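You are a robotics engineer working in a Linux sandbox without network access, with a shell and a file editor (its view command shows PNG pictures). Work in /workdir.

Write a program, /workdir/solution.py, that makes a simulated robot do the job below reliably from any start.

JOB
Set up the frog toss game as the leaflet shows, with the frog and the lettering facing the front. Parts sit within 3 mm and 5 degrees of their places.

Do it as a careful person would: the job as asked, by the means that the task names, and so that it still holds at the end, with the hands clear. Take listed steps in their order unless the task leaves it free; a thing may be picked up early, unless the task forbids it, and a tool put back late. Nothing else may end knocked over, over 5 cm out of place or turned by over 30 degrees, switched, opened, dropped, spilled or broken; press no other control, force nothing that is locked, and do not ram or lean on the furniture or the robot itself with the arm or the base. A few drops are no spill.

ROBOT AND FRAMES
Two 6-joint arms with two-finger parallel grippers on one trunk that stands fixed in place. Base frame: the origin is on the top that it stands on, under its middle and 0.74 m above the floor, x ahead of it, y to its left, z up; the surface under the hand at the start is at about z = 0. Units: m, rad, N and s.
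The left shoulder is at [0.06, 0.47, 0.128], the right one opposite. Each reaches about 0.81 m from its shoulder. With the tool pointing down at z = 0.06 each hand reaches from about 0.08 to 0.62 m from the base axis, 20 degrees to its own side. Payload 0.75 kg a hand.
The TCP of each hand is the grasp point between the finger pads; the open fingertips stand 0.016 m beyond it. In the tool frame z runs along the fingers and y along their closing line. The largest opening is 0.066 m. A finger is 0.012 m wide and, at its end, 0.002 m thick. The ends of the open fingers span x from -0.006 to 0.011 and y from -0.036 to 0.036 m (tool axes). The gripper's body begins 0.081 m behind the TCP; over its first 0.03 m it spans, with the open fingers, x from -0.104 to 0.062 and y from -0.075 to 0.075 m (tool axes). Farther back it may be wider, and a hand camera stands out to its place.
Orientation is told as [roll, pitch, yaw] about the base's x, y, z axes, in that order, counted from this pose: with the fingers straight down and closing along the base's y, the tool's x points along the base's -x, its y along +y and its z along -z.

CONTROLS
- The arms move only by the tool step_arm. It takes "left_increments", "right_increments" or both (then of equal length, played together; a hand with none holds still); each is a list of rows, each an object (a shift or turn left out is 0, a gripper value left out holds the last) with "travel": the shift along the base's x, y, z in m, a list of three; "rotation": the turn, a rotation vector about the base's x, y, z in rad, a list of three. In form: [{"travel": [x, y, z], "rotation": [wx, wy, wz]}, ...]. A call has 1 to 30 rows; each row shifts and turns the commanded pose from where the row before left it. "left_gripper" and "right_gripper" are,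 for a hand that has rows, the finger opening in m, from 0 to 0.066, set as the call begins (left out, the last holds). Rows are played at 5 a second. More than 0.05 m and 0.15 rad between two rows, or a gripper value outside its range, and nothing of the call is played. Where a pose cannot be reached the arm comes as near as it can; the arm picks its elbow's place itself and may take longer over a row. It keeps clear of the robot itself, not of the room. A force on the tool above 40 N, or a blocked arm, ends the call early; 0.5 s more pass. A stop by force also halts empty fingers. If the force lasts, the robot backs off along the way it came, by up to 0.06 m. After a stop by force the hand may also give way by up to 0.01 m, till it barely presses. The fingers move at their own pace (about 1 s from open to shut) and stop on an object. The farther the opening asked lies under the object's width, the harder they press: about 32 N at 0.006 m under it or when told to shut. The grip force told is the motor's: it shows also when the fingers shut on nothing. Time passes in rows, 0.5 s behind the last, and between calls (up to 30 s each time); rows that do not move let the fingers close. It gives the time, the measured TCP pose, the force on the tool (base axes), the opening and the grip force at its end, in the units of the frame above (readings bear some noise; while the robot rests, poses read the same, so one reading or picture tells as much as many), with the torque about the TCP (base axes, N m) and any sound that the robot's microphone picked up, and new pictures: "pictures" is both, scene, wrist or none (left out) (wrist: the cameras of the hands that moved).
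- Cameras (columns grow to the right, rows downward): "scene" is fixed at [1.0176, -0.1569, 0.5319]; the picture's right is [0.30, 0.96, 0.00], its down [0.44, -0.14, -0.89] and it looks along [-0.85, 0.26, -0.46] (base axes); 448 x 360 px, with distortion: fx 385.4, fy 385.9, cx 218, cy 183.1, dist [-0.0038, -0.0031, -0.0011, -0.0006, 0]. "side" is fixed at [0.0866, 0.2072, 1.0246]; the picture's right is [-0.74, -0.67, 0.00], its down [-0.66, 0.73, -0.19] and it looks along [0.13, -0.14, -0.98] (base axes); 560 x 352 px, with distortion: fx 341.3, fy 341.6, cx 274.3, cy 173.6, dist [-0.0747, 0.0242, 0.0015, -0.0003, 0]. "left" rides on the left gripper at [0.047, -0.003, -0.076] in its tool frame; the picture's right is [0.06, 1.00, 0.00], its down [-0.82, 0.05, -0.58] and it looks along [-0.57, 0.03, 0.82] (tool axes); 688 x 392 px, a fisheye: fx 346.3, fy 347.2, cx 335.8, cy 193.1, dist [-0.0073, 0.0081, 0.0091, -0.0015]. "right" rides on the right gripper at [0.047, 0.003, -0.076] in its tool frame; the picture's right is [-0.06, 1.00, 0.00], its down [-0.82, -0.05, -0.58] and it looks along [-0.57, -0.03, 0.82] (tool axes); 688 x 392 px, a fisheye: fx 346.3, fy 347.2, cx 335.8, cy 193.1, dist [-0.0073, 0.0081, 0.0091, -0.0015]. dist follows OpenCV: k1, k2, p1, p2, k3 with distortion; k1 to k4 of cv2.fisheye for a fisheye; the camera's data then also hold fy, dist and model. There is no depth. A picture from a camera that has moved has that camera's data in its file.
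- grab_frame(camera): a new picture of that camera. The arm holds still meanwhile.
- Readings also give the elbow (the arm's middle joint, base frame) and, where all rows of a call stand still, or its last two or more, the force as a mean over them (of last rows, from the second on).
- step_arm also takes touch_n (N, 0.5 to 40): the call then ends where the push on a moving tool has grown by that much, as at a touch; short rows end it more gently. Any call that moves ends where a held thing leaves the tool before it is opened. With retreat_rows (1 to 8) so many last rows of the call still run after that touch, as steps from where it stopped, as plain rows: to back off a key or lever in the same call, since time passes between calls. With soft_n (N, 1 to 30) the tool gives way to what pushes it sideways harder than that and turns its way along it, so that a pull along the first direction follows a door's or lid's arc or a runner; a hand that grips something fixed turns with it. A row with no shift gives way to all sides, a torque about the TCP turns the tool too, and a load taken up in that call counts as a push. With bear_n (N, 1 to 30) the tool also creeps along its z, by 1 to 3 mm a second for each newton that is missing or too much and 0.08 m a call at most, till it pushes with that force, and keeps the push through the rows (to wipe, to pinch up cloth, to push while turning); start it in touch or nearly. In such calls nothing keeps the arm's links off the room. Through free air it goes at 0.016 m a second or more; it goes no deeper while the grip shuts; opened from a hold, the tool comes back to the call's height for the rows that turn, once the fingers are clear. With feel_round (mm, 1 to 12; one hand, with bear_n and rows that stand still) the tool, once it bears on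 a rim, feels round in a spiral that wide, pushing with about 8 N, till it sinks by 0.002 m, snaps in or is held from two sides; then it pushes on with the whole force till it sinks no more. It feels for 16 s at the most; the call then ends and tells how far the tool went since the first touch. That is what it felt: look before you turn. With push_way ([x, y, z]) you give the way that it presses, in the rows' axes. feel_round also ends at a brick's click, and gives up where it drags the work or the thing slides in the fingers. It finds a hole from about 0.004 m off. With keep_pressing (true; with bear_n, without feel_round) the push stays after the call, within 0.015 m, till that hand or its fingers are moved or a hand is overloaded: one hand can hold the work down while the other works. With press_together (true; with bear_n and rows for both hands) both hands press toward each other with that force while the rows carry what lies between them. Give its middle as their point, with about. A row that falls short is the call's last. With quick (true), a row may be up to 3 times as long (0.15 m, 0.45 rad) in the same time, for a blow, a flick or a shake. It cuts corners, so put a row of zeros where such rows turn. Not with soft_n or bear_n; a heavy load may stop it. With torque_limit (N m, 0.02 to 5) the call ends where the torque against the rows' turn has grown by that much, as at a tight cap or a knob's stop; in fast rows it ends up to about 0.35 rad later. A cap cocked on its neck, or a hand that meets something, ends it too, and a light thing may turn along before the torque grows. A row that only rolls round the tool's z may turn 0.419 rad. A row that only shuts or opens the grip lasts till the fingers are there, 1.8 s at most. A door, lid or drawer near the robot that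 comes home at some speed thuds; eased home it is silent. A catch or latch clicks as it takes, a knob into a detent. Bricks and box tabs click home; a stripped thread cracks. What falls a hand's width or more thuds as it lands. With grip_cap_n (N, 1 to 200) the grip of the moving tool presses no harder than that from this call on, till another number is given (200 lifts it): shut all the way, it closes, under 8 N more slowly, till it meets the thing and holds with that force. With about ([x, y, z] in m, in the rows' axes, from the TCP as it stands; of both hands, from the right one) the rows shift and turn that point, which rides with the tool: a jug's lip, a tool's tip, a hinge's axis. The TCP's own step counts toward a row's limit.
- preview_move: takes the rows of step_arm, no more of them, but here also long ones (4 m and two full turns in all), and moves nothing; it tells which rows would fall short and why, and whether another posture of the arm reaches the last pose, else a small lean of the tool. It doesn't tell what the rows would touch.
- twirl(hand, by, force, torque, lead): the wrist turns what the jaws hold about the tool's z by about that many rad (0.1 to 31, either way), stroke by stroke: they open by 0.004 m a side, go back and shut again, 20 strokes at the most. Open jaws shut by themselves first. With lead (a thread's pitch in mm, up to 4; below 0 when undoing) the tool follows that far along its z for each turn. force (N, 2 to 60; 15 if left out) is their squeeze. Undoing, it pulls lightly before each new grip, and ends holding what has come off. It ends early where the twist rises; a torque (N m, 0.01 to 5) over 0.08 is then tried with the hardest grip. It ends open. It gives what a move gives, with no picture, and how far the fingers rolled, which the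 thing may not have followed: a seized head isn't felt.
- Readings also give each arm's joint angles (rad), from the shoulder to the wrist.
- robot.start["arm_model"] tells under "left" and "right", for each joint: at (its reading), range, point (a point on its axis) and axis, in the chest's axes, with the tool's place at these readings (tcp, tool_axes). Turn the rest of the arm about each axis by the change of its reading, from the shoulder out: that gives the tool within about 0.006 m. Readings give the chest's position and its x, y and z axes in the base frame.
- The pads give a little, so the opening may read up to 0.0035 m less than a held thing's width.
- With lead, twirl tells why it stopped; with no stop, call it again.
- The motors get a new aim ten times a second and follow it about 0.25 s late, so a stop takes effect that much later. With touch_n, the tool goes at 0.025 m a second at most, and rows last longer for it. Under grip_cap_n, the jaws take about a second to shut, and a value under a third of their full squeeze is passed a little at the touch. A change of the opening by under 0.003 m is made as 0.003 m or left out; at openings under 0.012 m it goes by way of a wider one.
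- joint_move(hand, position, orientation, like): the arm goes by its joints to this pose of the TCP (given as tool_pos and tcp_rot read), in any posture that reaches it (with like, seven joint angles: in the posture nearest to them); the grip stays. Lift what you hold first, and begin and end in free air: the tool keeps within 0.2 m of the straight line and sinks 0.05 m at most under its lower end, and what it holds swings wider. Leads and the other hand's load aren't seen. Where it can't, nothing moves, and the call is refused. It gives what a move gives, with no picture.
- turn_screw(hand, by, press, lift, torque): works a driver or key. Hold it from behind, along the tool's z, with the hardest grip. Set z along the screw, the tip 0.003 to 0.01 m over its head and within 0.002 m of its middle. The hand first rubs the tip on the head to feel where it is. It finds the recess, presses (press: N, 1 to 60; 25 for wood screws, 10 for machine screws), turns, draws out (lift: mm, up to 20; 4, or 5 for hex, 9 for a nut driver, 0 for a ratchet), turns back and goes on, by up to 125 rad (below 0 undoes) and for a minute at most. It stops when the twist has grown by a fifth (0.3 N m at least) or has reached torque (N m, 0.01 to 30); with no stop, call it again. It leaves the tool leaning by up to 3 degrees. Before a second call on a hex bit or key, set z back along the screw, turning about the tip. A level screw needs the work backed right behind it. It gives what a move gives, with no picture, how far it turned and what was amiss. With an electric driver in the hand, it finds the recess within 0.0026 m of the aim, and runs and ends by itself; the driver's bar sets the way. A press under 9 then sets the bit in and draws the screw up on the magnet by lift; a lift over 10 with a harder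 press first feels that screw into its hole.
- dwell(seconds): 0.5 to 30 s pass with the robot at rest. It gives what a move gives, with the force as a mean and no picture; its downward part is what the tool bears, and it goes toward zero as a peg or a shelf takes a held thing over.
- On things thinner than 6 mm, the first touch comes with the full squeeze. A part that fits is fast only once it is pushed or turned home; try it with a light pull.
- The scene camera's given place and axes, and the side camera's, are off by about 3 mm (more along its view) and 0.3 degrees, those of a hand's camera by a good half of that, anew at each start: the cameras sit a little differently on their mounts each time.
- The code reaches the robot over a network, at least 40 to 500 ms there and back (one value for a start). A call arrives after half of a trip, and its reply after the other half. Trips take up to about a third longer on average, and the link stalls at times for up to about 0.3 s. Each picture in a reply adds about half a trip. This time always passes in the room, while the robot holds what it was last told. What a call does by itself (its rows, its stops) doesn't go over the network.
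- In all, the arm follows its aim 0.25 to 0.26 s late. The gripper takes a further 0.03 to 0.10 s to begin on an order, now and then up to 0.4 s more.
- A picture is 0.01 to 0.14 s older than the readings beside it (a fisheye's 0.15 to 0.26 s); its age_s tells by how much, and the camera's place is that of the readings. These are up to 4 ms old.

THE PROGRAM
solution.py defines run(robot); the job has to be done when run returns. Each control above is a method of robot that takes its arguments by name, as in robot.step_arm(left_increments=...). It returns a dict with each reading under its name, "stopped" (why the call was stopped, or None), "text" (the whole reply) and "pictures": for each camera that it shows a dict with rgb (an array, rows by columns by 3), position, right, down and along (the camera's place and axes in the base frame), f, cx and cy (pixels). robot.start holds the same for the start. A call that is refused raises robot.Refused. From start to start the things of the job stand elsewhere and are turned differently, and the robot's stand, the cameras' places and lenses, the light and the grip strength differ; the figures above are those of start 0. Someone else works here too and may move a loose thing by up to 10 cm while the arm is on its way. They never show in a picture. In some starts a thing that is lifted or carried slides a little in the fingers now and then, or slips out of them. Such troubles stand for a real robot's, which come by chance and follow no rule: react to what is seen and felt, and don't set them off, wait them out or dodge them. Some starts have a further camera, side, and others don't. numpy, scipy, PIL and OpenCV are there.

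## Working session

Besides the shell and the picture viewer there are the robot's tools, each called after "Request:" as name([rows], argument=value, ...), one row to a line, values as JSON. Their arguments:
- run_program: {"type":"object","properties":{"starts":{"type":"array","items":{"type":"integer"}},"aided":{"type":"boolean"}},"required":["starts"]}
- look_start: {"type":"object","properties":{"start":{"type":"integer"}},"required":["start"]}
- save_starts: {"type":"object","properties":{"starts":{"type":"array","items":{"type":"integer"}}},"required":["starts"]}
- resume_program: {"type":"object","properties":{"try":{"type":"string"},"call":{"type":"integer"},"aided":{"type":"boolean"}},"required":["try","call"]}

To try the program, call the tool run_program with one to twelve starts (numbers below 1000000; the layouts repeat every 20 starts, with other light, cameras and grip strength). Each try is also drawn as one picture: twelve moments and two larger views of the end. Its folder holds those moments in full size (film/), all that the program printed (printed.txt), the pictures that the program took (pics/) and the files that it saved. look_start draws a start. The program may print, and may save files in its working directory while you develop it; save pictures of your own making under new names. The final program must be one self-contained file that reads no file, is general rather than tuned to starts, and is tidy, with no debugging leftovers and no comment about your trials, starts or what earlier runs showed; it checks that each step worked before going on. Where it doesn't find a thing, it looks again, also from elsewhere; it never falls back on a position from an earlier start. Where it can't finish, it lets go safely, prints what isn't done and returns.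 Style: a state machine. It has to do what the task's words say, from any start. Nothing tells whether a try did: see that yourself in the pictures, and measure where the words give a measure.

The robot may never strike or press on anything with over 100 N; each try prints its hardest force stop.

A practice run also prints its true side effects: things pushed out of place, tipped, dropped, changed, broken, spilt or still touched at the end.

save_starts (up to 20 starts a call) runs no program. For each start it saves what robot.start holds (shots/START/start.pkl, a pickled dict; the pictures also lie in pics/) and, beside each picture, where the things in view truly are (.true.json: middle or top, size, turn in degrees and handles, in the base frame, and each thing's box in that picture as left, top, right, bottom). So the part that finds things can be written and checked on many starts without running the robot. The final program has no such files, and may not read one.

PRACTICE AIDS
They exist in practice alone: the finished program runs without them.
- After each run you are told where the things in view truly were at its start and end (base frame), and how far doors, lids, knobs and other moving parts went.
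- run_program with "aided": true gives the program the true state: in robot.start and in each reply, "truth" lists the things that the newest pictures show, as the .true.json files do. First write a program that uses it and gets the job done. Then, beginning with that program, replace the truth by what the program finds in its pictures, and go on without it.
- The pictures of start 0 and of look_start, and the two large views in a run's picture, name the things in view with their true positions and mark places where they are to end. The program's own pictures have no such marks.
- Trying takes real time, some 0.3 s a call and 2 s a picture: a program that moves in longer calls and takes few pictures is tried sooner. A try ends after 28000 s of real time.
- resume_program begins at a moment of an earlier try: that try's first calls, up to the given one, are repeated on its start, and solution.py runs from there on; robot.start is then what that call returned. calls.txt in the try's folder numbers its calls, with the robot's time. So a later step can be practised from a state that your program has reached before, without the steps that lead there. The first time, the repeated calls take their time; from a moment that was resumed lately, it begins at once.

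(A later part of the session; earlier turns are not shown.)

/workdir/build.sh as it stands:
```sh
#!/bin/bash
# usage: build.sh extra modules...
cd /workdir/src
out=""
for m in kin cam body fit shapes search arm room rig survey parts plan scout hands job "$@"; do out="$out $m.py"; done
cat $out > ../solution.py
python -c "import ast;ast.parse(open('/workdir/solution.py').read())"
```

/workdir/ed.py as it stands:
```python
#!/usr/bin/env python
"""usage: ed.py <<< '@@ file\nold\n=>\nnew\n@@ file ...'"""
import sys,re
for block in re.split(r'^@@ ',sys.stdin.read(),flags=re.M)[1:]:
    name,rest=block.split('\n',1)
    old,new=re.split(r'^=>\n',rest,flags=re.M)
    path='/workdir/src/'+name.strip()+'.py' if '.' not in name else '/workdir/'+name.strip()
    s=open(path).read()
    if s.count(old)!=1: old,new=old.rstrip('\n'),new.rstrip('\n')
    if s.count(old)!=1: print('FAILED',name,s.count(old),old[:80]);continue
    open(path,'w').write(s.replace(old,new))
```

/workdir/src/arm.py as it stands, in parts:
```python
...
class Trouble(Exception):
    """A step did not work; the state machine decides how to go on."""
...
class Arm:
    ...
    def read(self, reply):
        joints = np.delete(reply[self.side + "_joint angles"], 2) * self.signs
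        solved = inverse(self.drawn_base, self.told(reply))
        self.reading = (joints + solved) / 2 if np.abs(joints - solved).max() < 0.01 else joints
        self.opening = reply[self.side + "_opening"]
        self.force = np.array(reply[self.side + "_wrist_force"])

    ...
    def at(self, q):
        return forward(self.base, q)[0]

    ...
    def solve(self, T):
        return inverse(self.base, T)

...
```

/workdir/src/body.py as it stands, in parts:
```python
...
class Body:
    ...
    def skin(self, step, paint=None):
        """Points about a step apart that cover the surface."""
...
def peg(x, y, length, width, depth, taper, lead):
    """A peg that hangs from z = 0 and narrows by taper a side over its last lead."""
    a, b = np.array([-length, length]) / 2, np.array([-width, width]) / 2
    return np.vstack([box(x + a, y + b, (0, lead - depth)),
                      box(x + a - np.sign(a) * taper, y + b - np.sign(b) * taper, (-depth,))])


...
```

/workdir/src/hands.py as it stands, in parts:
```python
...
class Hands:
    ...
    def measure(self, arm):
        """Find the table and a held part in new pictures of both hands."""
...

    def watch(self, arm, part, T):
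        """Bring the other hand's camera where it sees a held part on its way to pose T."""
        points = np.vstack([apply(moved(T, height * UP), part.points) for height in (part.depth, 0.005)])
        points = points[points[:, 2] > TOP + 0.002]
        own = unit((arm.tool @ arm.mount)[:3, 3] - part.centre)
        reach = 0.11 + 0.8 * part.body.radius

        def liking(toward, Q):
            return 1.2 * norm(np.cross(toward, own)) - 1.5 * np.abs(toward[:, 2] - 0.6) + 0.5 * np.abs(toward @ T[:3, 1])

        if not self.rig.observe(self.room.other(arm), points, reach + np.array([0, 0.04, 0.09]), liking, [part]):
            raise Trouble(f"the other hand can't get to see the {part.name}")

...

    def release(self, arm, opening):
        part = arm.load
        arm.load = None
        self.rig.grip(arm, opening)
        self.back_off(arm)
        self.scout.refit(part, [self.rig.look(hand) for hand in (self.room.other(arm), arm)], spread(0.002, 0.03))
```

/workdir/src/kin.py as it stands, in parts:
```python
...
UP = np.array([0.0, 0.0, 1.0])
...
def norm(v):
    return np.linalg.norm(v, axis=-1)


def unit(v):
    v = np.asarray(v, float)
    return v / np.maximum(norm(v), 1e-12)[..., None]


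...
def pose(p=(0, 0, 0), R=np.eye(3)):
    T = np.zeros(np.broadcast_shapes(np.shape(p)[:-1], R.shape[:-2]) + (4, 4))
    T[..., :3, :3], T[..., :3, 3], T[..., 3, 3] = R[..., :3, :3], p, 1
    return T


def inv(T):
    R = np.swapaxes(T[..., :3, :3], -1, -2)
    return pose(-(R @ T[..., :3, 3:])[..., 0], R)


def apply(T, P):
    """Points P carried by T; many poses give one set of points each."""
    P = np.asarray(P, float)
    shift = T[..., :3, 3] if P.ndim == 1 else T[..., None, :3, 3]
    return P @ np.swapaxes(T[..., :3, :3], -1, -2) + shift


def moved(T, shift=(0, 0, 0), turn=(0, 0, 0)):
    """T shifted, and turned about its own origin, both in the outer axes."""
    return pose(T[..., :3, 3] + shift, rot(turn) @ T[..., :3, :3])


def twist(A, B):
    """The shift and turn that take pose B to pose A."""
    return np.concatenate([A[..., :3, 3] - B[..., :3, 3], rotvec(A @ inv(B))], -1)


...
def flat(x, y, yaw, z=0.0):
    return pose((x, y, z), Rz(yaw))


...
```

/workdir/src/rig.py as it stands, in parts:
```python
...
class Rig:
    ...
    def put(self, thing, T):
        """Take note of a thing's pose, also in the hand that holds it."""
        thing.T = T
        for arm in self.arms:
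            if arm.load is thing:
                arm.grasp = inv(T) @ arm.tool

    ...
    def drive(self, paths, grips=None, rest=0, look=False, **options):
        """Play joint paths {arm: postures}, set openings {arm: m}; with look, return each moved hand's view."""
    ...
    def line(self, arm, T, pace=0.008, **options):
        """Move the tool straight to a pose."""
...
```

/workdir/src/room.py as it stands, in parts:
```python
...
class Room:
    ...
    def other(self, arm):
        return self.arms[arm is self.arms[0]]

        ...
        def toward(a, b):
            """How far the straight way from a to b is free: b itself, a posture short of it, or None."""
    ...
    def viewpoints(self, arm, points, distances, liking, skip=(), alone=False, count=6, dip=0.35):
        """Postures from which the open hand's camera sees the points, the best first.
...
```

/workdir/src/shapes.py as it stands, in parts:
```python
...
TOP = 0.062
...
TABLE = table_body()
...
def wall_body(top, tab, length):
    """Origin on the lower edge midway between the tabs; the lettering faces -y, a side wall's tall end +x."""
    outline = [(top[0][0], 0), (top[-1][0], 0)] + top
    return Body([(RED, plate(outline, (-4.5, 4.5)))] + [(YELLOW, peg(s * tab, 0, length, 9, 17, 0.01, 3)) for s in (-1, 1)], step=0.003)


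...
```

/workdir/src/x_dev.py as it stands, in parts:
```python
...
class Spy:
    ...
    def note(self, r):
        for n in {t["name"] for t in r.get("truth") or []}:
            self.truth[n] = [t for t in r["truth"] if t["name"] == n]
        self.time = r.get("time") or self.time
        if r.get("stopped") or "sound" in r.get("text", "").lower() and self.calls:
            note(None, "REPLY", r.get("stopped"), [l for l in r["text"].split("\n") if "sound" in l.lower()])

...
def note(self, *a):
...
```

View /workdir/v/m_side.png

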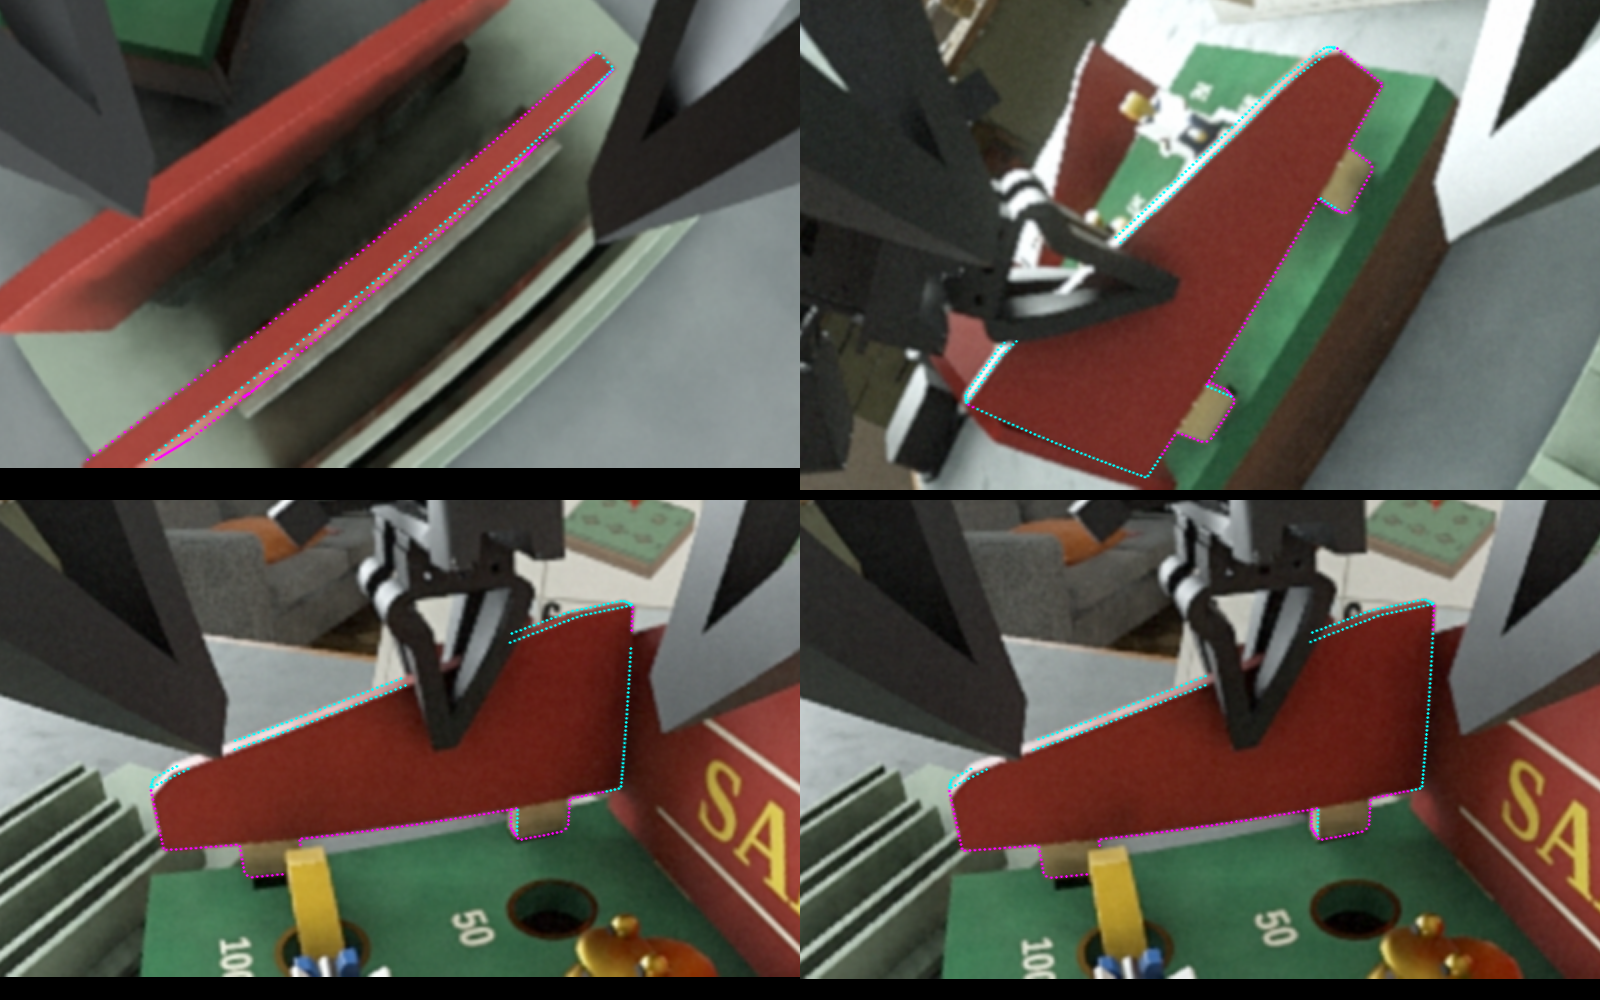

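```bash
cd /workdir && ./ed.py <<'E'
@@ shapes
peg(s * tab, 0, length, 9, 17, 0.01, 3))
=>
peg(s * tab, 0, length, 9, 17.8, 1, 3.5))
@@ shapes
SIDE = wall_body([(-105, 35), (99, 89)], 60, 25)
BACK = wall_body([(32.75 * k, (130, 127.7, 120.9, 108.8, 91.2)[abs(k)]) for k in range(-4, 5)], 70, 30)
=>
SIDE = wall_body([(-104.8, 28.3), (-85, 38.4), (70, 84), (98.8, 87.6)], 60, 25)
BACK = wall_body([(32.75 * k, (129, 126.6, 119.6, 107.4, 90)[abs(k)]) for k in range(-4, 5)], 70, 30)
@@ scout
np.pi / 2, 0.026))
=>
np.pi / 2, 0.0268))
@@ parts
lambda x: 62.8 + 0.265 * x
=>
lambda x: 63.3 + 0.295 * x
@@ parts
lambda x: 130 - x * x / 460, 0, 70, 30), [flat(0, 0.104, 0)], 0.07, 0.017),
=>
lambda x: 129 - x * x / 460, 0, 70, 30), [flat(0, 0.104, 0)], 0.07, 0.0178),
@@ parts
side_places, 0.06, 0.017, lead_in
=>
side_places, 0.06, 0.0178, lead_in
@@ rig
    def observe(self, arm, points, distances, liking, skip=()):
        """Go where the open hand's camera sees some points well; its view, or None if it can't get there."""
        for q in self.room.viewpoints(arm, points, distances, liking, skip, alone=not self.room.other(arm).load):
=>
    def observe(self, arm, points, distances, liking, skip=(), dip=0.35):
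        """Go where the open hand's camera sees some points well; its view, or None if it can't get there."""
        for q in self.room.viewpoints(arm, points, distances, liking, skip, not self.room.other(arm).load, dip=dip):
E
python - <<'E'
s=open('/workdir/src/hands.py').read()
a=s.index('    def watch(');b=s.index('    def release(')
s=s[:a]+'''    def watch(self, arm, T):
        """Bring the other hand's camera where it sees the table and the foot of a held part on its way to pose T."""
        part = arm.load
        points = apply(moved(T, (part.depth + 0.003) * UP), part.body.skin(0.007))
        points = points[points[:, 2] < TOP + 0.06][::1 + len(points) // 400]
        cloth = apply(self.table.T, TABLE.cloth[::7] + 0.003 * UP)
        cloth = cloth[np.argsort(norm(cloth - T[:3, 3]))[:250]][::250 // min(250, len(points) // 2)]
        own = unit((arm.tool @ arm.mount)[:3, 3] - T[:3, 3])
        reach = 0.115 + 0.6 * part.body.radius

        def liking(toward, Q):
            return norm(np.cross(toward, own)) - 1.5 * np.abs(toward[:, 2] - 0.6) - np.abs(np.abs(toward @ T[:3, 1]) - 0.65)

        if not self.rig.observe(self.room.other(arm), np.vstack([points, cloth]), reach + np.array([0, 0.04, 0.09]), liking, [part], 0.5):
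            raise Trouble(f"the other hand can't get to see the {part.name}")

    def insert(self, arm, twin):
        """Lower a part until it is in. The same stroke is repeated, each time aimed off by what it last missed."""
        rig, part = self.rig, arm.load
        aim_off = np.zeros(6)
        feet = pose(part.feet.mean(0))

        def place():
            return self.table.T @ part.place @ twin

        def tool(height):
            return moved(place() @ feet, aim_off[:3] + height * UP, aim_off[3:]) @ inv(feet) @ arm.grasp

        def heights():
            return (apply(part.T, part.feet) - apply(place(), part.feet))[:, 2]

        def show(tag):
            miss = (apply(part.T, part.feet) - apply(place(), part.feet)) @ self.table.T[:3, :3]
            rig.note(tag, 1000 * miss.ravel(), 1000 * twist(part.T, place())[3:], "q", 1000 * (arm.goal - arm.q), arm.force, "sd", 1000 * np.sqrt(np.diag(part.doubt)[:3]))

        self.watch(arm, place())
        self.measure(arm)
        show("above")
        # Every joint comes in from the same side each time, so that its friction holds it back alike.
        run_up = arm.solve(moved(tool(part.depth + 0.01), self.table.T[:3, :3] @ part.lead_in / 3)) - arm.solve(tool(part.depth + 0.004))
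        run_up = np.copysign(np.maximum(np.abs(run_up), 0.005), run_up)
        for attempt in range(12):
            low = 0.004 if attempt == 0 else -0.006
            if attempt:
                rig.line(arm, moved(arm.at(arm.goal), (part.depth + 0.003 - height) * UP), 0.004)
            start = arm.solve(tool(part.depth + 0.004 + max(low, 0)))
            rig.drive({arm: [*np.linspace(arm.goal, start + run_up, 4)[1:], start + run_up, start + run_up / 2, start]})
            height = part.depth + low
            rig.line(arm, tool(height), 0.002)
            self.measure(arm)
            show("probe")
            if heights().max() < part.depth - 0.0035:
                break
            miss = twist(part.T @ feet, moved(place() @ feet, height * UP))
            touching = heights().min() < part.depth + 0.0007
            aim_off -= miss * ([0.8, 0.8, 0, 0, 0, 0.8] if touching else 1)
        else:
            raise Trouble(f"the {part.name} did not go in")
        rig.line(arm, tool(-0.002), 0.002)
        self.measure(arm)
        show("down")

'''+s[b:]
open('/workdir/src/hands.py','w').write(s)
E
./ed.py <<'E'
@@ scout
        self.rig.put(part, result.T)
=>
        self.rig.put(part, result.T)
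        part.doubt = result.covariance[:6, :6]
E
./build.sh x_dev
```

```text
(no output)
```

Request:
run_program(starts=[0,1,2,3,4,5,6,7,8,9], aided=true)

```text
start 0: the program ran to its end; ended at 580 s after 249 calls; force stops 0; side effects: none; picture: runs/016_start0/film.png
truly, at the start (base frame, m): game table middle [0.277, 0.105, 0.031], turned -74.0 degrees; back wall middle [0.32, 0.41, 0.083], turned 0.0 degrees; side wall middle [0.317, 0.36, 0.062], turned 0.0 degrees; side wall middle [0.317, 0.31, 0.062], turned 0.0 degrees; brass frog middle [0.451, -0.199, 0.024], turned 91.0 degrees; hoop middle [0.34, -0.277, 0.038], turned -98.0 degrees; hoop middle [0.256, -0.265, 0.038], turned -98.0 degrees; mill stand middle [0.253, -0.149, 0.037], turned 110.0 degrees; mill wheel middle [0.168, -0.209, 0.023], turned -145.0 degrees; target board middle [0.257, -0.222, 0.015], turned -98.0 degrees; frog game leaflet middle [0.604, 0.072, 0.133], turned -95.0 degrees; wall board middle [0.32, 0.36, 0.021], turned -90.0 degrees
truly, at the end (base frame, m): game table middle [0.277, 0.105, 0.031], turned -74.0 degrees; back wall middle [0.324, 0.41, 0.083], turned 0.0 degrees; side wall middle [0.317, 0.36, 0.062], turned 0.0 degrees; side wall middle [0.317, 0.31, 0.062], turned 0.0 degrees; brass frog middle [0.318, 0.117, 0.08], turned -74.0 degrees; hoop middle [0.253, 0.017, 0.077], turned -74.0 degrees; hoop middle [0.209, 0.167, 0.077], turned 106.0 degrees; mill stand middle [0.231, 0.092, 0.078], turned 106.0 degrees; mill wheel middle [0.23, 0.092, 0.098], turned 16.0 degrees; wall board middle [0.32, 0.36, 0.021], turned -90.0 degrees; target board middle [0.257, -0.217, 0.015], turned -98.0 degrees; frog game leaflet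 middle [0.604, 0.072, 0.133], turned -95.0 degrees
trouble: stopped in row 10 (left hand): the held thing left the tool; the commanded pose is now the measured one
time 580 cpu 65 calls 249 pictures 128

start 1: the program ran to its end; ended at 693 s after 278 calls; force stops 0; side effects: wj side0 is still touched; picture: runs/016_start1/film.png
truly, at the start (base frame, m): game table middle [0.329, 0.01, 0.031], turned -84.0 degrees; back wall middle [0.382, 0.314, 0.083], turned -3.0 degrees; side wall middle [0.376, 0.264, 0.062], turned -3.0 degrees; side wall middle [0.373, 0.215, 0.062], turned -3.0 degrees; brass frog middle [0.51, -0.185, 0.021], turned -149.0 degrees; hoop middle [0.44, -0.336, 0.038], turned -89.0 degrees; hoop middle [0.355, -0.337, 0.038], turned -89.0 degrees; mill stand middle [0.27, -0.197, 0.034], turned -88.0 degrees; mill wheel middle [0.259, -0.297, 0.023], turned 124.0 degrees; target board middle [0.349, -0.295, 0.015], turned -89.0 degrees; wall board middle [0.379, 0.264, 0.021], turned -93.0 degrees; frog game leaflet middle [0.65, 0.009, 0.133], turned -92.0 degrees
truly, at the end (base frame, m): game table middle [0.329, 0.01, 0.031], turned -84.0 degrees; back wall middle [0.433, 0.021, 0.118], turned -84.0 degrees; side wall middle [0.319, -0.107, 0.23], turned 90.0 degrees; side wall middle [0.373, 0.215, 0.062], turned -3.0 degrees; brass frog middle [0.372, 0.015, 0.08], turned -82.0 degrees; hoop middle [0.29, -0.073, 0.077], turned 96.0 degrees; hoop middle [0.274, 0.083, 0.077], turned 96.0 degrees; mill stand middle [0.282, 0.006, 0.078], turned -84.0 degrees; mill wheel middle [0.281, 0.005, 0.098], turned 6.0 degrees; target board middle [0.349, -0.295, 0.015], turned -89.0 degrees; frog game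 leaflet middle [0.65, 0.009, 0.133], turned -92.0 degrees; wall board middle [0.379, 0.265, 0.021], turned -93.0 degrees
trouble: a pose was out of reach
time 693 cpu 60 calls 278 pictures 132

start 2: the program ran to its end; ended at 796 s after 355 calls; force stops 0; side effects: none; picture: runs/016_start2/film.png
truly, at the start (base frame, m): game table middle [0.233, 0.064, 0.031], turned 2.0 degrees; back wall middle [0.276, 0.355, 0.083], turned 3.0 degrees; side wall middle [0.276, 0.305, 0.062], turned 3.0 degrees; side wall middle [0.279, 0.255, 0.062], turned 3.0 degrees; brass frog middle [0.348, -0.093, 0.022], turned -1.0 degrees; hoop middle [0.327, -0.278, 0.038], turned -80.0 degrees; hoop middle [0.243, -0.293, 0.038], turned -80.0 degrees; mill stand middle [0.226, -0.102, 0.02], turned 161.0 degrees; mill wheel middle [0.143, -0.266, 0.023], turned 133.0 degrees; target board middle [0.231, -0.251, 0.015], turned -80.0 degrees; frog game leaflet middle [0.559, 0.141, 0.133], turned -93.0 degrees; wall board middle [0.279, 0.305, 0.021], turned -87.0 degrees
truly, at the end (base frame, m): game table middle [0.233, 0.064, 0.031], turned 2.0 degrees; back wall middle [0.229, 0.168, 0.118], turned 2.0 degrees; side wall middle [0.107, 0.056, 0.097], turned 92.0 degrees; side wall middle [0.359, 0.066, 0.097], turned 92.0 degrees; brass frog middle [0.231, 0.107, 0.08], turned 3.0 degrees; hoop middle [0.157, 0.013, 0.077], turned -178.0 degrees; hoop middle [0.312, 0.019, 0.077], turned 3.0 degrees; mill stand middle [0.235, 0.016, 0.078], turned 2.0 degrees; mill wheel middle [0.235, 0.016, 0.098], turned 92.0 degrees; wall board middle [0.279, 0.305, 0.021], turned -87.0 degrees; target board middle [0.23, -0.251, 0.015], turned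 -80.0 degrees
time 796 cpu 70 calls 355 pictures 172

start 3: the program ran to its end; ended at 350 s after 147 calls; force stops 0; side effects: wj bridge1 is still touched; picture: runs/016_start3/film.png
truly, at the start (base frame, m): game table middle [0.33, 0.042, 0.031], turned -91.0 degrees; back wall middle [0.372, 0.364, 0.083], turned -6.0 degrees; side wall middle [0.364, 0.314, 0.062], turned -6.0 degrees; side wall middle [0.359, 0.264, 0.062], turned -6.0 degrees; brass frog middle [0.421, -0.144, 0.036], turned 175.0 degrees; hoop middle [0.411, -0.282, 0.038], turned -95.0 degrees; hoop middle [0.326, -0.274, 0.038], turned -95.0 degrees; mill stand middle [0.328, -0.189, 0.041], turned -95.0 degrees; mill wheel middle [0.235, -0.224, 0.023], turned 157.0 degrees; target board middle [0.325, -0.231, 0.015], turned -95.0 degrees; wall board middle [0.367, 0.314, 0.021], turned -96.0 degrees; frog game leaflet middle [0.659, 0.072, 0.133], turned -87.0 degrees
truly, at the end (base frame, m): game table middle [0.33, 0.042, 0.031], turned -91.0 degrees; back wall middle [0.372, 0.364, 0.083], turned -6.0 degrees; side wall middle [0.364, 0.314, 0.062], turned -6.0 degrees; side wall middle [0.359, 0.264, 0.062], turned -6.0 degrees; brass frog middle [0.374, 0.042, 0.08], turned -91.0 degrees; hoop middle [0.41, -0.283, 0.038], turned -95.0 degrees; hoop middle [0.283, 0.119, 0.108], turned 89.0 degrees; mill stand middle [0.283, 0.043, 0.078], turned 89.0 degrees; mill wheel middle [0.282, 0.043, 0.098], turned -1.0 degrees; wall board middle [0.367, 0.314, 0.021], turned -96.0 degrees; frog game leaflet middle [0.659, 0.072, 0.133], turned -87.0 degrees; target board middle [0.325, -0.232, 0.015], turned -95.0 degrees
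trouble: the first hoop is not seen in the hand
time 349 cpu 43 calls 147 pictures 76

start 4: the program ran to its end; ended at 417 s after 186 calls; force stops 0; side effects: wj bridge1 is still touched; wj bridge1 does not stay where it was left; picture: runs/016_start4/film.png
truly, at the start (base frame, m): game table middle [0.34, 0.013, 0.031], turned 93.0 degrees; back wall middle [0.37, 0.31, 0.083], turned 0.0 degrees; side wall middle [0.367, 0.26, 0.062], turned 0.0 degrees; side wall middle [0.367, 0.21, 0.062], turned 0.0 degrees; brass frog middle [0.532, -0.252, 0.021], turned 139.0 degrees; hoop middle [0.443, -0.326, 0.038], turned -89.0 degrees; hoop middle [0.358, -0.328, 0.038], turned -89.0 degrees; mill stand middle [0.376, -0.16, 0.02], turned -177.0 degrees; mill wheel middle [0.263, -0.287, 0.023], turned 118.0 degrees; target board middle [0.353, -0.285, 0.015], turned -89.0 degrees; wall board middle [0.37, 0.26, 0.021], turned -90.0 degrees; frog game leaflet middle [0.658, 0.015, 0.133], turned -87.0 degrees
truly, at the end (base frame, m): game table middle [0.34, 0.013, 0.031], turned 93.0 degrees; back wall middle [0.37, 0.31, 0.083], turned 0.0 degrees; side wall middle [0.367, 0.26, 0.062], turned 0.0 degrees; side wall middle [0.367, 0.21, 0.062], turned 0.0 degrees; brass frog middle [0.297, 0.011, 0.08], turned 94.0 degrees; hoop middle [0.443, -0.326, 0.038], turned -89.0 degrees; hoop middle [0.383, 0.089, 0.107], turned -87.0 degrees; mill stand middle [0.388, 0.015, 0.078], turned -87.0 degrees; mill wheel middle [0.387, 0.016, 0.098], turned 3.0 degrees; wall board middle [0.37, 0.26, 0.021], turned -90.0 degrees; frog game leaflet middle [0.658, 0.015, 0.133], turned -87.0 degrees; target board middle [0.352, -0.285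, 0.015], turned -89.0 degrees
trouble: the first hoop is not seen in the hand
time 417 cpu 43 calls 186 pictures 88

start 5: the program ran to its end; ended at 190 s after 61 calls; force stops 0; side effects: wj frog is still touched; picture: runs/016_start5/film.png
truly, at the start (base frame, m): game table middle [0.358, 0.109, 0.031], turned -89.0 degrees; back wall middle [0.371, 0.411, 0.083], turned 5.0 degrees; side wall middle [0.372, 0.361, 0.062], turned 5.0 degrees; side wall middle [0.377, 0.311, 0.062], turned 5.0 degrees; brass frog middle [0.508, -0.093, 0.021], turned -152.0 degrees; hoop middle [0.454, -0.263, 0.038], turned -94.0 degrees; hoop middle [0.37, -0.257, 0.038], turned -94.0 degrees; mill stand middle [0.371, -0.172, 0.041], turned -94.0 degrees; mill wheel middle [0.278, -0.207, 0.023], turned 161.0 degrees; target board middle [0.368, -0.214, 0.015], turned -94.0 degrees; wall board middle [0.375, 0.361, 0.021], turned -85.0 degrees; frog game leaflet middle [0.665, 0.11, 0.133], turned -93.0 degrees
truly, at the end (base frame, m): game table middle [0.358, 0.109, 0.031], turned -89.0 degrees; back wall middle [0.371, 0.411, 0.083], turned 5.0 degrees; side wall middle [0.372, 0.361, 0.062], turned 5.0 degrees; side wall middle [0.377, 0.311, 0.062], turned 5.0 degrees; brass frog middle [0.401, 0.11, 0.096], turned -88.0 degrees; hoop middle [0.454, -0.263, 0.038], turned -94.0 degrees; hoop middle [0.37, -0.257, 0.038], turned -94.0 degrees; mill stand middle [0.371, -0.172, 0.041], turned -94.0 degrees; mill wheel middle [0.278, -0.207, 0.023], turned 161.0 degrees; frog game leaflet middle [0.665, 0.11, 0.133], turned -93.0 degrees; wall board middle [0.375, 0.361, 0.021], turned -85.0 degrees; target board middle [0.368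, -0.214, 0.015], turned -94.0 degrees
trouble: the frog is not seen in the hand
time 190 cpu 26 calls 61 pictures 34

start 6: the program ran to its end; ended at 224 s after 61 calls; force stops 0; side effects: wj frog is still touched; picture: runs/016_start6/film.png
truly, at the start (base frame, m): game table middle [0.249, 0.065, 0.031], turned -3.0 degrees; back wall middle [0.28, 0.36, 0.083], turned 6.0 degrees; side wall middle [0.282, 0.31, 0.062], turned 6.0 degrees; side wall middle [0.287, 0.26, 0.062], turned 6.0 degrees; brass frog middle [0.329, -0.198, 0.047], turned -86.0 degrees; hoop middle [0.338, -0.283, 0.038], turned -86.0 degrees; hoop middle [0.253, -0.289, 0.038], turned -86.0 degrees; mill stand middle [0.166, -0.135, 0.034], turned -80.0 degrees; mill wheel middle [0.155, -0.254, 0.023], turned -128.0 degrees; target board middle [0.245, -0.247, 0.015], turned -86.0 degrees; frog game leaflet middle [0.559, 0.08, 0.133], turned -87.0 degrees; wall board middle [0.285, 0.31, 0.021], turned -84.0 degrees
truly, at the end (base frame, m): game table middle [0.249, 0.065, 0.031], turned -3.0 degrees; back wall middle [0.28, 0.36, 0.083], turned 6.0 degrees; side wall middle [0.282, 0.31, 0.062], turned 6.0 degrees; side wall middle [0.287, 0.26, 0.062], turned 6.0 degrees; brass frog middle [0.252, 0.107, 0.093], turned -3.0 degrees; hoop middle [0.337, -0.284, 0.038], turned -86.0 degrees; hoop middle [0.252, -0.29, 0.038], turned -86.0 degrees; mill stand middle [0.166, -0.136, 0.034], turned -80.0 degrees; mill wheel middle [0.154, -0.254, 0.023], turned 120.0 degrees; wall board middle [0.285, 0.31, 0.021], turned -84.0 degrees; frog game leaflet middle [0.559, 0.08, 0.133], turned -87.0 degrees; target board middle [0.244, -0.248,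 0.015], turned -86.0 degrees
trouble: the right hand can't move straight there
time 224 cpu 35 calls 61 pictures 37

start 7: the program ran to its end; ended at 455 s after 170 calls; force stops 0; side effects: none; picture: runs/016_start7/film.png
truly, at the start (base frame, m): game table middle [0.32, 0.088, 0.031], turned 173.0 degrees; back wall middle [0.366, 0.395, 0.083], turned 12.0 degrees; side wall middle [0.374, 0.346, 0.062], turned 12.0 degrees; side wall middle [0.384, 0.297, 0.062], turned 12.0 degrees; brass frog middle [0.471, -0.073, 0.021], turned 82.0 degrees; hoop middle [0.42, -0.244, 0.038], turned -96.0 degrees; hoop middle [0.336, -0.234, 0.038], turned -96.0 degrees; mill stand middle [0.331, -0.123, 0.036], turned -88.0 degrees; mill wheel middle [0.246, -0.182, 0.023], turned 129.0 degrees; target board middle [0.335, -0.191, 0.015], turned -96.0 degrees; wall board middle [0.377, 0.347, 0.021], turned -78.0 degrees; frog game leaflet middle [0.656, 0.052, 0.133], turned -91.0 degrees
truly, at the end (base frame, m): game table middle [0.32, 0.088, 0.031], turned 173.0 degrees; back wall middle [0.366, 0.395, 0.083], turned 12.0 degrees; side wall middle [0.374, 0.346, 0.062], turned 12.0 degrees; side wall middle [0.384, 0.297, 0.062], turned 12.0 degrees; brass frog middle [0.315, 0.045, 0.08], turned 174.0 degrees; hoop middle [0.42, -0.245, 0.038], turned -96.0 degrees; hoop middle [0.333, -0.192, 0.031], turned -95.0 degrees; mill stand middle [0.326, 0.136, 0.078], turned 173.0 degrees; mill wheel middle [0.327, 0.135, 0.098], turned 83.0 degrees; target board middle [0.335, -0.193, 0.015], turned -96.0 degrees; wall board middle [0.377, 0.347, 0.021], turned -78.0 degrees; frog game leaflet middle [0.656, 0.052, 0.133],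 turned -91.0 degrees
trouble: stopped in row 7 (right hand): the held thing left the tool; the commanded pose is now the measured one
time 455 cpu 40 calls 170 pictures 79

start 8: the program ran to its end; ended at 406 s after 152 calls; force stops 0; side effects: wj bridge1 is still touched; picture: runs/016_start8/film.png
truly, at the start (base frame, m): game table middle [0.327, 0.121, 0.031], turned -90.0 degrees; back wall middle [0.361, 0.412, 0.083], turned 3.0 degrees; side wall middle [0.36, 0.362, 0.062], turned 3.0 degrees; side wall middle [0.363, 0.312, 0.062], turned 3.0 degrees; brass frog middle [0.448, -0.187, 0.047], turned -102.0 degrees; hoop middle [0.432, -0.27, 0.038], turned -102.0 degrees; hoop middle [0.349, -0.253, 0.038], turned -102.0 degrees; mill stand middle [0.342, -0.086, 0.028], turned 147.0 degrees; mill wheel middle [0.265, -0.192, 0.023], turned -149.0 degrees; target board middle [0.353, -0.21, 0.015], turned -102.0 degrees; wall board middle [0.363, 0.362, 0.021], turned -87.0 degrees; frog game leaflet middle [0.652, 0.121, 0.133], turned -84.0 degrees
truly, at the end (base frame, m): game table middle [0.327, 0.121, 0.031], turned -90.0 degrees; back wall middle [0.361, 0.412, 0.083], turned 3.0 degrees; side wall middle [0.36, 0.362, 0.062], turned 3.0 degrees; side wall middle [0.363, 0.312, 0.062], turned 3.0 degrees; brass frog middle [0.37, 0.121, 0.08], turned -90.0 degrees; hoop middle [0.431, -0.271, 0.038], turned -102.0 degrees; hoop middle [0.278, 0.199, 0.114], turned -90.0 degrees; mill stand middle [0.279, 0.121, 0.078], turned -90.0 degrees; mill wheel middle [0.279, 0.123, 0.098], turned 0.0 degrees; wall board middle [0.363, 0.362, 0.021], turned -87.0 degrees; frog game leaflet middle [0.652, 0.121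, 0.133], turned -84.0 degrees; target board middle [0.352, -0.211, 0.015], turned -102.0 degrees
trouble: the first hoop is not seen in the hand
time 404 cpu 33 calls 152 pictures 78

start 9: the program ran to its end; ended at 365 s after 153 calls; force stops 0; side effects: wj bridge1 is still touched; picture: runs/016_start9/film.png
truly, at the start (base frame, m): game table middle [0.207, 0.049, 0.031], turned -80.0 degrees; back wall middle [0.274, 0.352, 0.083], turned -1.0 degrees; side wall middle [0.27, 0.302, 0.062], turned -1.0 degrees; side wall middle [0.269, 0.252, 0.062], turned -1.0 degrees; brass frog middle [0.352, -0.227, 0.047], turned -93.0 degrees; hoop middle [0.349, -0.312, 0.038], turned -93.0 degrees; hoop middle [0.264, -0.307, 0.038], turned -93.0 degrees; mill stand middle [0.264, -0.222, 0.041], turned -93.0 degrees; mill wheel middle [0.172, -0.258, 0.023], turned -137.0 degrees; target board middle [0.262, -0.264, 0.015], turned -93.0 degrees; frog game leaflet middle [0.574, 0.001, 0.133], turned -89.0 degrees; wall board middle [0.273, 0.302, 0.021], turned -91.0 degrees
truly, at the end (base frame, m): game table middle [0.207, 0.049, 0.031], turned -80.0 degrees; back wall middle [0.274, 0.352, 0.083], turned -1.0 degrees; side wall middle [0.27, 0.302, 0.062], turned -1.0 degrees; side wall middle [0.269, 0.252, 0.062], turned -1.0 degrees; brass frog middle [0.249, 0.057, 0.08], turned -79.0 degrees; hoop middle [0.346, -0.313, 0.038], turned -93.0 degrees; hoop middle [0.145, 0.117, 0.111], turned -80.0 degrees; mill stand middle [0.159, 0.041, 0.078], turned 100.0 degrees; mill wheel middle [0.16, 0.042, 0.098], turned -170.0 degrees; wall board middle [0.273, 0.302, 0.021], turned -91.0 degrees; target board middle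 [0.259, -0.265, 0.015], turned -93.0 degrees; frog game leaflet middle [0.574, 0.001, 0.133], turned -89.0 degrees
trouble: the first hoop is not seen in the hand
time 364 cpu 49 calls 153 pictures 78
```

```bash
cd /workdir; for s in 3 4 5 6 8 9; do echo == $s; tail -7 runs/016_start$s/notes.txt | cut -c1-200; done
```

```text
== 3
 334 c142 p73 STATE carry first hoop
 334 c142 p73 placing 0.671
 346 c144 p73 STATE insert first hoop
 349 c147 p76 table 0.875 [184 123] [0.2 0.1 -0.0 -0.0 -0.0 -0.3] [-0.1 -0.1 0.6 -1.2 1.5 -0.0] [-0.1 -0.0 0.5 2.0 -1.2 -0.1]
 349 c147 p76 refit first hoop 0.594 [49 27] [83 45] [-0.2 0.6 0.4 10.8 1.9 -1.4]
 349 c147 p76 refit first hoop 0.594 [49 27] [83 45] [-0.3 0.6 0.4 11.7 2.1 -1.4]
 349 c147 p76 STATE recover first hoop
== 4
 407 c182 p85 STATE carry first hoop
 407 c182 p85 placing 0.946
 414 c183 p85 STATE insert first hoop
 417 c186 p88 table 0.858 [149  92] [-0.1 -0.0 -0.0 -0.0 -0.0 -0.1] [-0.2 0.3 0.1 1.3 0.1 -1.3] [0.4 -0.3 0.0 1.2 1.0 0.3]
 417 c186 p88 refit first hoop 0.589 [59 40] [87 81] [1.9 0.8 2.0 21.4 -13.7 -22.6]
 417 c186 p88 refit first hoop 0.571 [61 40] [87 90] [2.2 1.1 2.2 23.0 -17.1 -28.1]
 417 c186 p88 STATE recover first hoop
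== 5
 187 c57 p32 table 0.959 [261 132] [0.0 -0.1 -0.0 0.0 0.0 -0.2] [-0.1 0.3 0.1 -0.9 -0.9 0.2] [0.1 -0.1 0.5 0.7 0.3 0.9]
 187 c57 p32 refit frog 0.684 [53 66] [86 88] [-0.2 -0.0 0.5 -3.0 0.3 2.7]
 187 c57 p32 above [-2.1 0.2 32.2 -2.1 0.3 32.1] [9.4 6.5 6.4] q [-1.3 -11.2 -3.5 -4.0 1.4 2.7] [-0.1 -0.6 -1.0] sd [0.1 0.1 0.1]
 190 c61 p34 table 0.961 [248 122] [-0.0 0.1 -0.0 0.0 0.0 0.2] [0.2 0.1 -0.3 -1.3 0.2 -0.2] [-0.2 -0.2 0.4 0.0 -0.5 -0.1]
 190 c61 p34 refit frog 0.605 [42 62] [85 87] [-0.1 -0.2 -0.0 -1.9 17.5 -4.4]
 190 c61 p34 refit frog 0.605 [42 62] [85 87] [-0.1 -0.2 -0.0 -1.3 16.5 -6.5]
 190 c61 p34 STATE recover frog
== 6
 216 c55 p35 table 0.932 [245 112] [-0.1 -0.3 -0.0 -0.0 -0.0 0.4] [-0.1 -0.1 0.4 0.0 1.8 0.2] [0.2 0.4 0.7 0.7 -0.1 -1.3]
 216 c55 p35 refit frog 0.729 [83 49] [103  78] [0.2 1.3 -4.5 67.6 -6.0 -6.0]
 216 c55 p35 above [-2.6 1.1 27.3 -2.6 1.0 27.3] [49.2 -0.4 -8.5] q [-4.4 -10.3 0.9 2.6 -9.4 -7.3] [-7.0 -18.8 -6.9] sd [0.1 0.1 0.1]
 220 c59 p37 table 0.96 [227 108] [-0.0 0.0 -0.0 -0.0 -0.0 0.1] [-0.2 -0.3 0.4 -0.4 1.6 0.3] [0.2 0.2 0.5 0.1 -0.2 -1.6]
 220 c59 p37 refit frog 0.761 [83 51] [99 77] [0.0 -0.2 -0.3 4.1 0.5 1.6]
 220 c59 p37 probe [-1.1 -1.5 18.6 -1.1 -1.5 18.6] [-8.3 1.3 0.9] q [-2.6 -9.8 9.5 3.8 -11.6 -3.2] [4.5 18.0 -1.9] sd [0.1 0.1 0.1]
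 224 c61 p37 STATE recover frog
== 8
 394 c148 p75 STATE carry first hoop
 394 c148 p75 placing 0.93
 402 c149 p75 STATE insert first hoop
 404 c152 p78 table 0.889 [174  82] [0.0 -0.1 -0.0 -0.0 -0.0 0.5] [-0.1 -0.2 0.4 0.7 0.3 -0.5] [0.1 0.3 0.9 2.3 -0.6 -1.0]
 404 c152 p78 refit first hoop 0.568 [53 35] [75 80] [0.7 0.5 2.5 7.3 -11.7 -1.5]
 404 c152 p78 refit first hoop 0.568 [53 35] [75 80] [0.7 0.5 2.5 7.0 -11.6 -1.5]
 404 c152 p78 STATE recover first hoop
== 9
 356 c149 p75 STATE carry first hoop
 356 c149 p75 placing 0.691
 362 c150 p75 STATE insert first hoop
 364 c153 p78 table 0.835 [197 117] [-0.2 -0.0 -0.0 -0.0 -0.0 -0.2] [0.4 0.2 0.3 -1.4 0.8 1.9] [-0.2 -0.1 0.3 0.8 -0.9 -0.4]
 364 c153 p78 refit first hoop 0.575 [57 27] [85 61] [0.5 0.5 2.5 84.8 -8.9 5.4]
 364 c153 p78 refit first hoop 0.566 [58 28] [85 67] [0.6 0.5 2.5 87.2 -9.8 2.1]
 364 c153 p78 STATE recover first hoop
```

```bash
cd /workdir && grep -E "probe \[|down \[|STATE insert|placed" runs/016_start2/notes.txt | cut -c1-190; grep -h REPLY runs/016_start*/notes.txt | cut -c1-200 | head -20
```

```text
 209 c55 p29 STATE insert frog
 221 c63 p34 probe [0.5 1.9 19.7 0.5 1.9 19.8] [13.9 -7.8 6.2] q [0.3 -3.4 -4.3 -5.0 1.2 4.4] [1.8 -0.7 0.5] sd [0.1 0.1 0.1]
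 227 c68 p36 probe [-0.7 -2.6 18.7 -0.7 -2.8 18.5] [-19.2 14.6 -11.6] q [0.6 6.3 5.8 -0.3 -7.4 4.6] [-0.4 -2.0 12.5] sd [0.1 0.1 0.1]
 233 c73 p38 probe [-0.4 0.6 12.2 -0.4 0.8 12.1] [-14.7 5.8 13.2] q [-0.4 -2.3 -6.3 3.8 5.5 2.7] [1.3 -1.8 1.5] sd [0.1 0.1 0.1]
 237 c76 p40 down [-0.1 0.5 1.0 -0.1 0.6 1.0] [-12.6 -0.5 8.7] q [2.4 1.5 -0.9 -3.9 -0.7 3.3] [1.1 -1.5 7.6] sd [0.1 0.1 0.1]
 241 c80 p42 placed frog [0.0 1.0 0.7 -2.1 -7.3 6.6]
 327 c109 p54 STATE insert mill stand
 342 c117 p59 probe [-0.6 0.6 15.1 -0.6 0.7 15.2] [-0.5 -0.4 1.3] q [0.6 0.3 -10.9 0.4 9.7 2.1] [2.9 -4.9 3.3] sd [0.1 0.1 0.1]
 347 c122 p61 probe [0.3 -0.4 10.9 0.3 -0.5 10.8] [1.4 1.9 -1.5] q [-0.4 -0.6 -2.0 0.2 0.0 -0.1] [2.5 -1.6 3.6] sd [0.1 0.1 0.1]
 353 c127 p63 probe [0.1 0.3 8.0 0.1 0.2 7.9] [0.5 1.4 -1.6] q [-0.3 -1.2 -7.8 0.1 8.5 -0.2] [2.4 -4.4 2.8] sd [0.1 0.1 0.1]
 356 c130 p65 down [0.4 -0.4 0.4 0.4 -0.6 0.3] [2.3 3.3 -3.1] q [1.2 -6.0 7.8 -1.1 -6.5 -2.1] [1.7 -3.9 6.2] sd [0.1 0.1 0.1]
 360 c134 p67 placed mill stand [0.5 -0.4 -0.5 -0.9 0.4 -3.6]
 422 c152 p77 STATE insert mill wheel
 431 c159 p82 probe [0.7 0.2 19.2 0.7 0.2 19.2] [-1.5 1.3 0.2] q [2.3 -3.7 5.8 -2.0 -3.3 3.5] [3.0 4.9 1.5] sd [0.2 0.2 0.2]
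 437 c164 p84 probe [0.4 -0.0 6.6 0.4 -0.1 6.6] [-1.3 1.4 0.6] q [1.7 -6.0 3.1 -1.3 -0.9 1.5] [4.1 7.9 2.3] sd [0.2 0.2 0.2]
 440 c167 p86 down [0.2 0.1 0.5 0.2 0.1 0.2] [0.9 -6.0 0.6] q [2.4 -2.6 13.2 0.0 -10.9 4.0] [3.9 9.9 7.8] sd [0.2 0.2 0.2]
 445 c171 p88 placed mill wheel [0.2 0.1 0.3 0.9 -6.0 0.6]
 486 c184 p93 STATE insert first hoop
 499 c192 p98 probe [0.1 0.4 19.1 0.1 0.3 18.8] [-3.0 6.3 -2.4] q [0.6 -2.9 6.6 -1.7 -3.1 0.7] [4.7 9.4 2.9] sd [0.2 0.3 0.2]
 504 c197 p100 probe [-0.2 -0.5 3.2 -0.2 0.1 3.5] [2.6 -4.5 12.8] q [0.1 -2.6 -6.4 -1.8 7.5 3.7] [5.0 9.9 3.0] sd [0.2 0.2 0.1]
 507 c200 p102 down [-0.3 -0.4 0.3 -0.3 -0.1 0.3] [3.8 0.6 6.7] q [0.9 4.6 2.5 -3.1 -1.9 5.7] [4.8 9.8 9.8] sd [0.3 0.3 0.1]
 512 c204 p104 placed first hoop [-1.0 -0.5 0.5 -8.6 -1.4 0.1]
 550 c220 p109 STATE insert second hoop
 564 c228 p114 probe [0.1 -0.7 15.4 0.1 -0.6 15.7] [-2.0 6.5 -0.3] q [3.2 -1.7 -6.8 -2.8 4.7 2.3] [1.9 5.4 3.4] sd [0.2 0.2 0.2]
 570 c233 p116 probe [-0.3 -0.1 6.4 -0.3 -0.1 6.0] [-0.5 -9.0 -0.1] q [0.4 -2.0 -9.7 -2.5 9.2 -0.6] [2.1 7.0 2.3] sd [0.1 0.2 0.2]
 573 c236 p118 down [-0.3 0.1 0.5 -0.3 0.3 0.4] [0.4 -1.5 -2.2] q [2.1 0.2 -0.8 -2.5 -0.5 0.7] [0.2 2.0 7.0] sd [0.1 0.2 0.2]
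 578 c240 p120 placed second hoop [-0.8 0.2 0.6 -2.0 5.1 -5.0]
 615 c253 p125 STATE insert back wall
 623 c260 p130 probe [0.5 2.7 19.5 0.5 2.2 19.9] [11.7 -2.6 -4.2] q [-1.2 -3.4 -3.4 -4.6 -0.0 -2.8] [1.6 -4.9 1.7] sd [0.3 0.3 0.3]
 629 c265 p132 probe [-0.1 -2.5 17.8 -0.1 -2.0 18.2] [-5.6 -2.8 3.5] q [0.8 10.6 1.5 1.4 2.0 -2.4] [1.7 -3.7 13.5] sd [0.3 0.3 0.3]
 635 c270 p134 probe [-0.0 -1.7 17.7 -0.0 -1.9 18.0] [-20.2 -3.7 -1.0] q [0.8 8.3 2.5 -1.5 -1.3 0.3] [2.5 -2.8 13.5] sd [0.3 0.3 0.3]
 641 c275 p136 probe [-0.5 0.4 11.2 -0.5 0.5 11.1] [-19.1 -0.3 0.2] q [1.0 -1.1 -7.4 -0.6 6.2 -0.8] [2.1 -2.7 2.4] sd [0.3 0.3 0.3]
 644 c278 p138 down [-0.4 0.1 0.0 -0.4 0.4 0.2] [-13.3 -2.1 2.0] q [0.2 -1.6 2.4 1.7 -3.3 0.0] [2.2 -4.0 9.1] sd [0.4 0.3 0.3]
 648 c282 p140 placed back wall [-0.4 0.1 -0.6 0.7 1.8 1.8]
 689 c296 p145 STATE insert first side wall
 699 c303 p150 probe [-1.2 0.2 19.5 -1.1 0.2 19.4] [-0.7 2.9 -0.6] q [1.9 -0.1 -7.1 -0.4 8.2 0.3] [-0.1 -1.8 3.6] sd [0.3 0.2 0.2]
 705 c308 p152 probe [-0.0 0.1 11.3 -0.0 0.1 11.8] [3.9 4.1 -0.0] q [-0.0 -6.8 1.2 4.1 -1.8 2.3] [0.2 -2.5 3.8] sd [0.3 0.3 0.2]
 708 c311 p154 down [0.3 0.0 0.2 0.4 0.0 0.2] [-0.2 -5.0 -1.2] q [1.9 1.0 -1.6 1.1 -0.2 -1.4] [0.9 -3.1 9.1] sd [0.4 0.3 0.2]
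 712 c315 p156 placed first side wall [0.2 0.7 0.3 1.6 -0.4 -1.5]
 764 c334 p161 STATE insert second side wall
 772 c341 p166 probe [0.5 -1.7 20.6 0.4 -1.7 20.5] [-0.4 -0.3 1.4] q [0.4 -6.5 5.4 2.8 -1.0 2.1] [0.5 -1.1 3.9] sd [0.3 0.3 0.3]
 778 c346 p168 probe [0.9 -0.0 12.8 1.0 -0.0 12.8] [-0.4 0.7 -0.5] q [0.4 -6.4 8.5 -0.3 -2.4 1.5] [1.4 -1.9 4.1] sd [0.3 0.3 0.3]
 781 c349 p170 down [0.1 -0.5 0.8 0.1 -0.5 0.4] [-3.0 1.2 -0.7] q [-1.5 -5.7 9.2 4.4 -2.8 -2.3] [4.7 -3.9 10.8] sd [0.3 0.4 0.4]
 784 c353 p172 placed second side wall [0.1 -0.1 0.4 -3.0 -6.0 -0.9]
 580 c249 p128 REPLY stopped in row 10 (left hand): the held thing left the tool; the commanded pose is now the measured one 
 455 c170 p79 REPLY stopped in row 7 (right hand): the held thing left the tool; the commanded pose is now the measured one 
```

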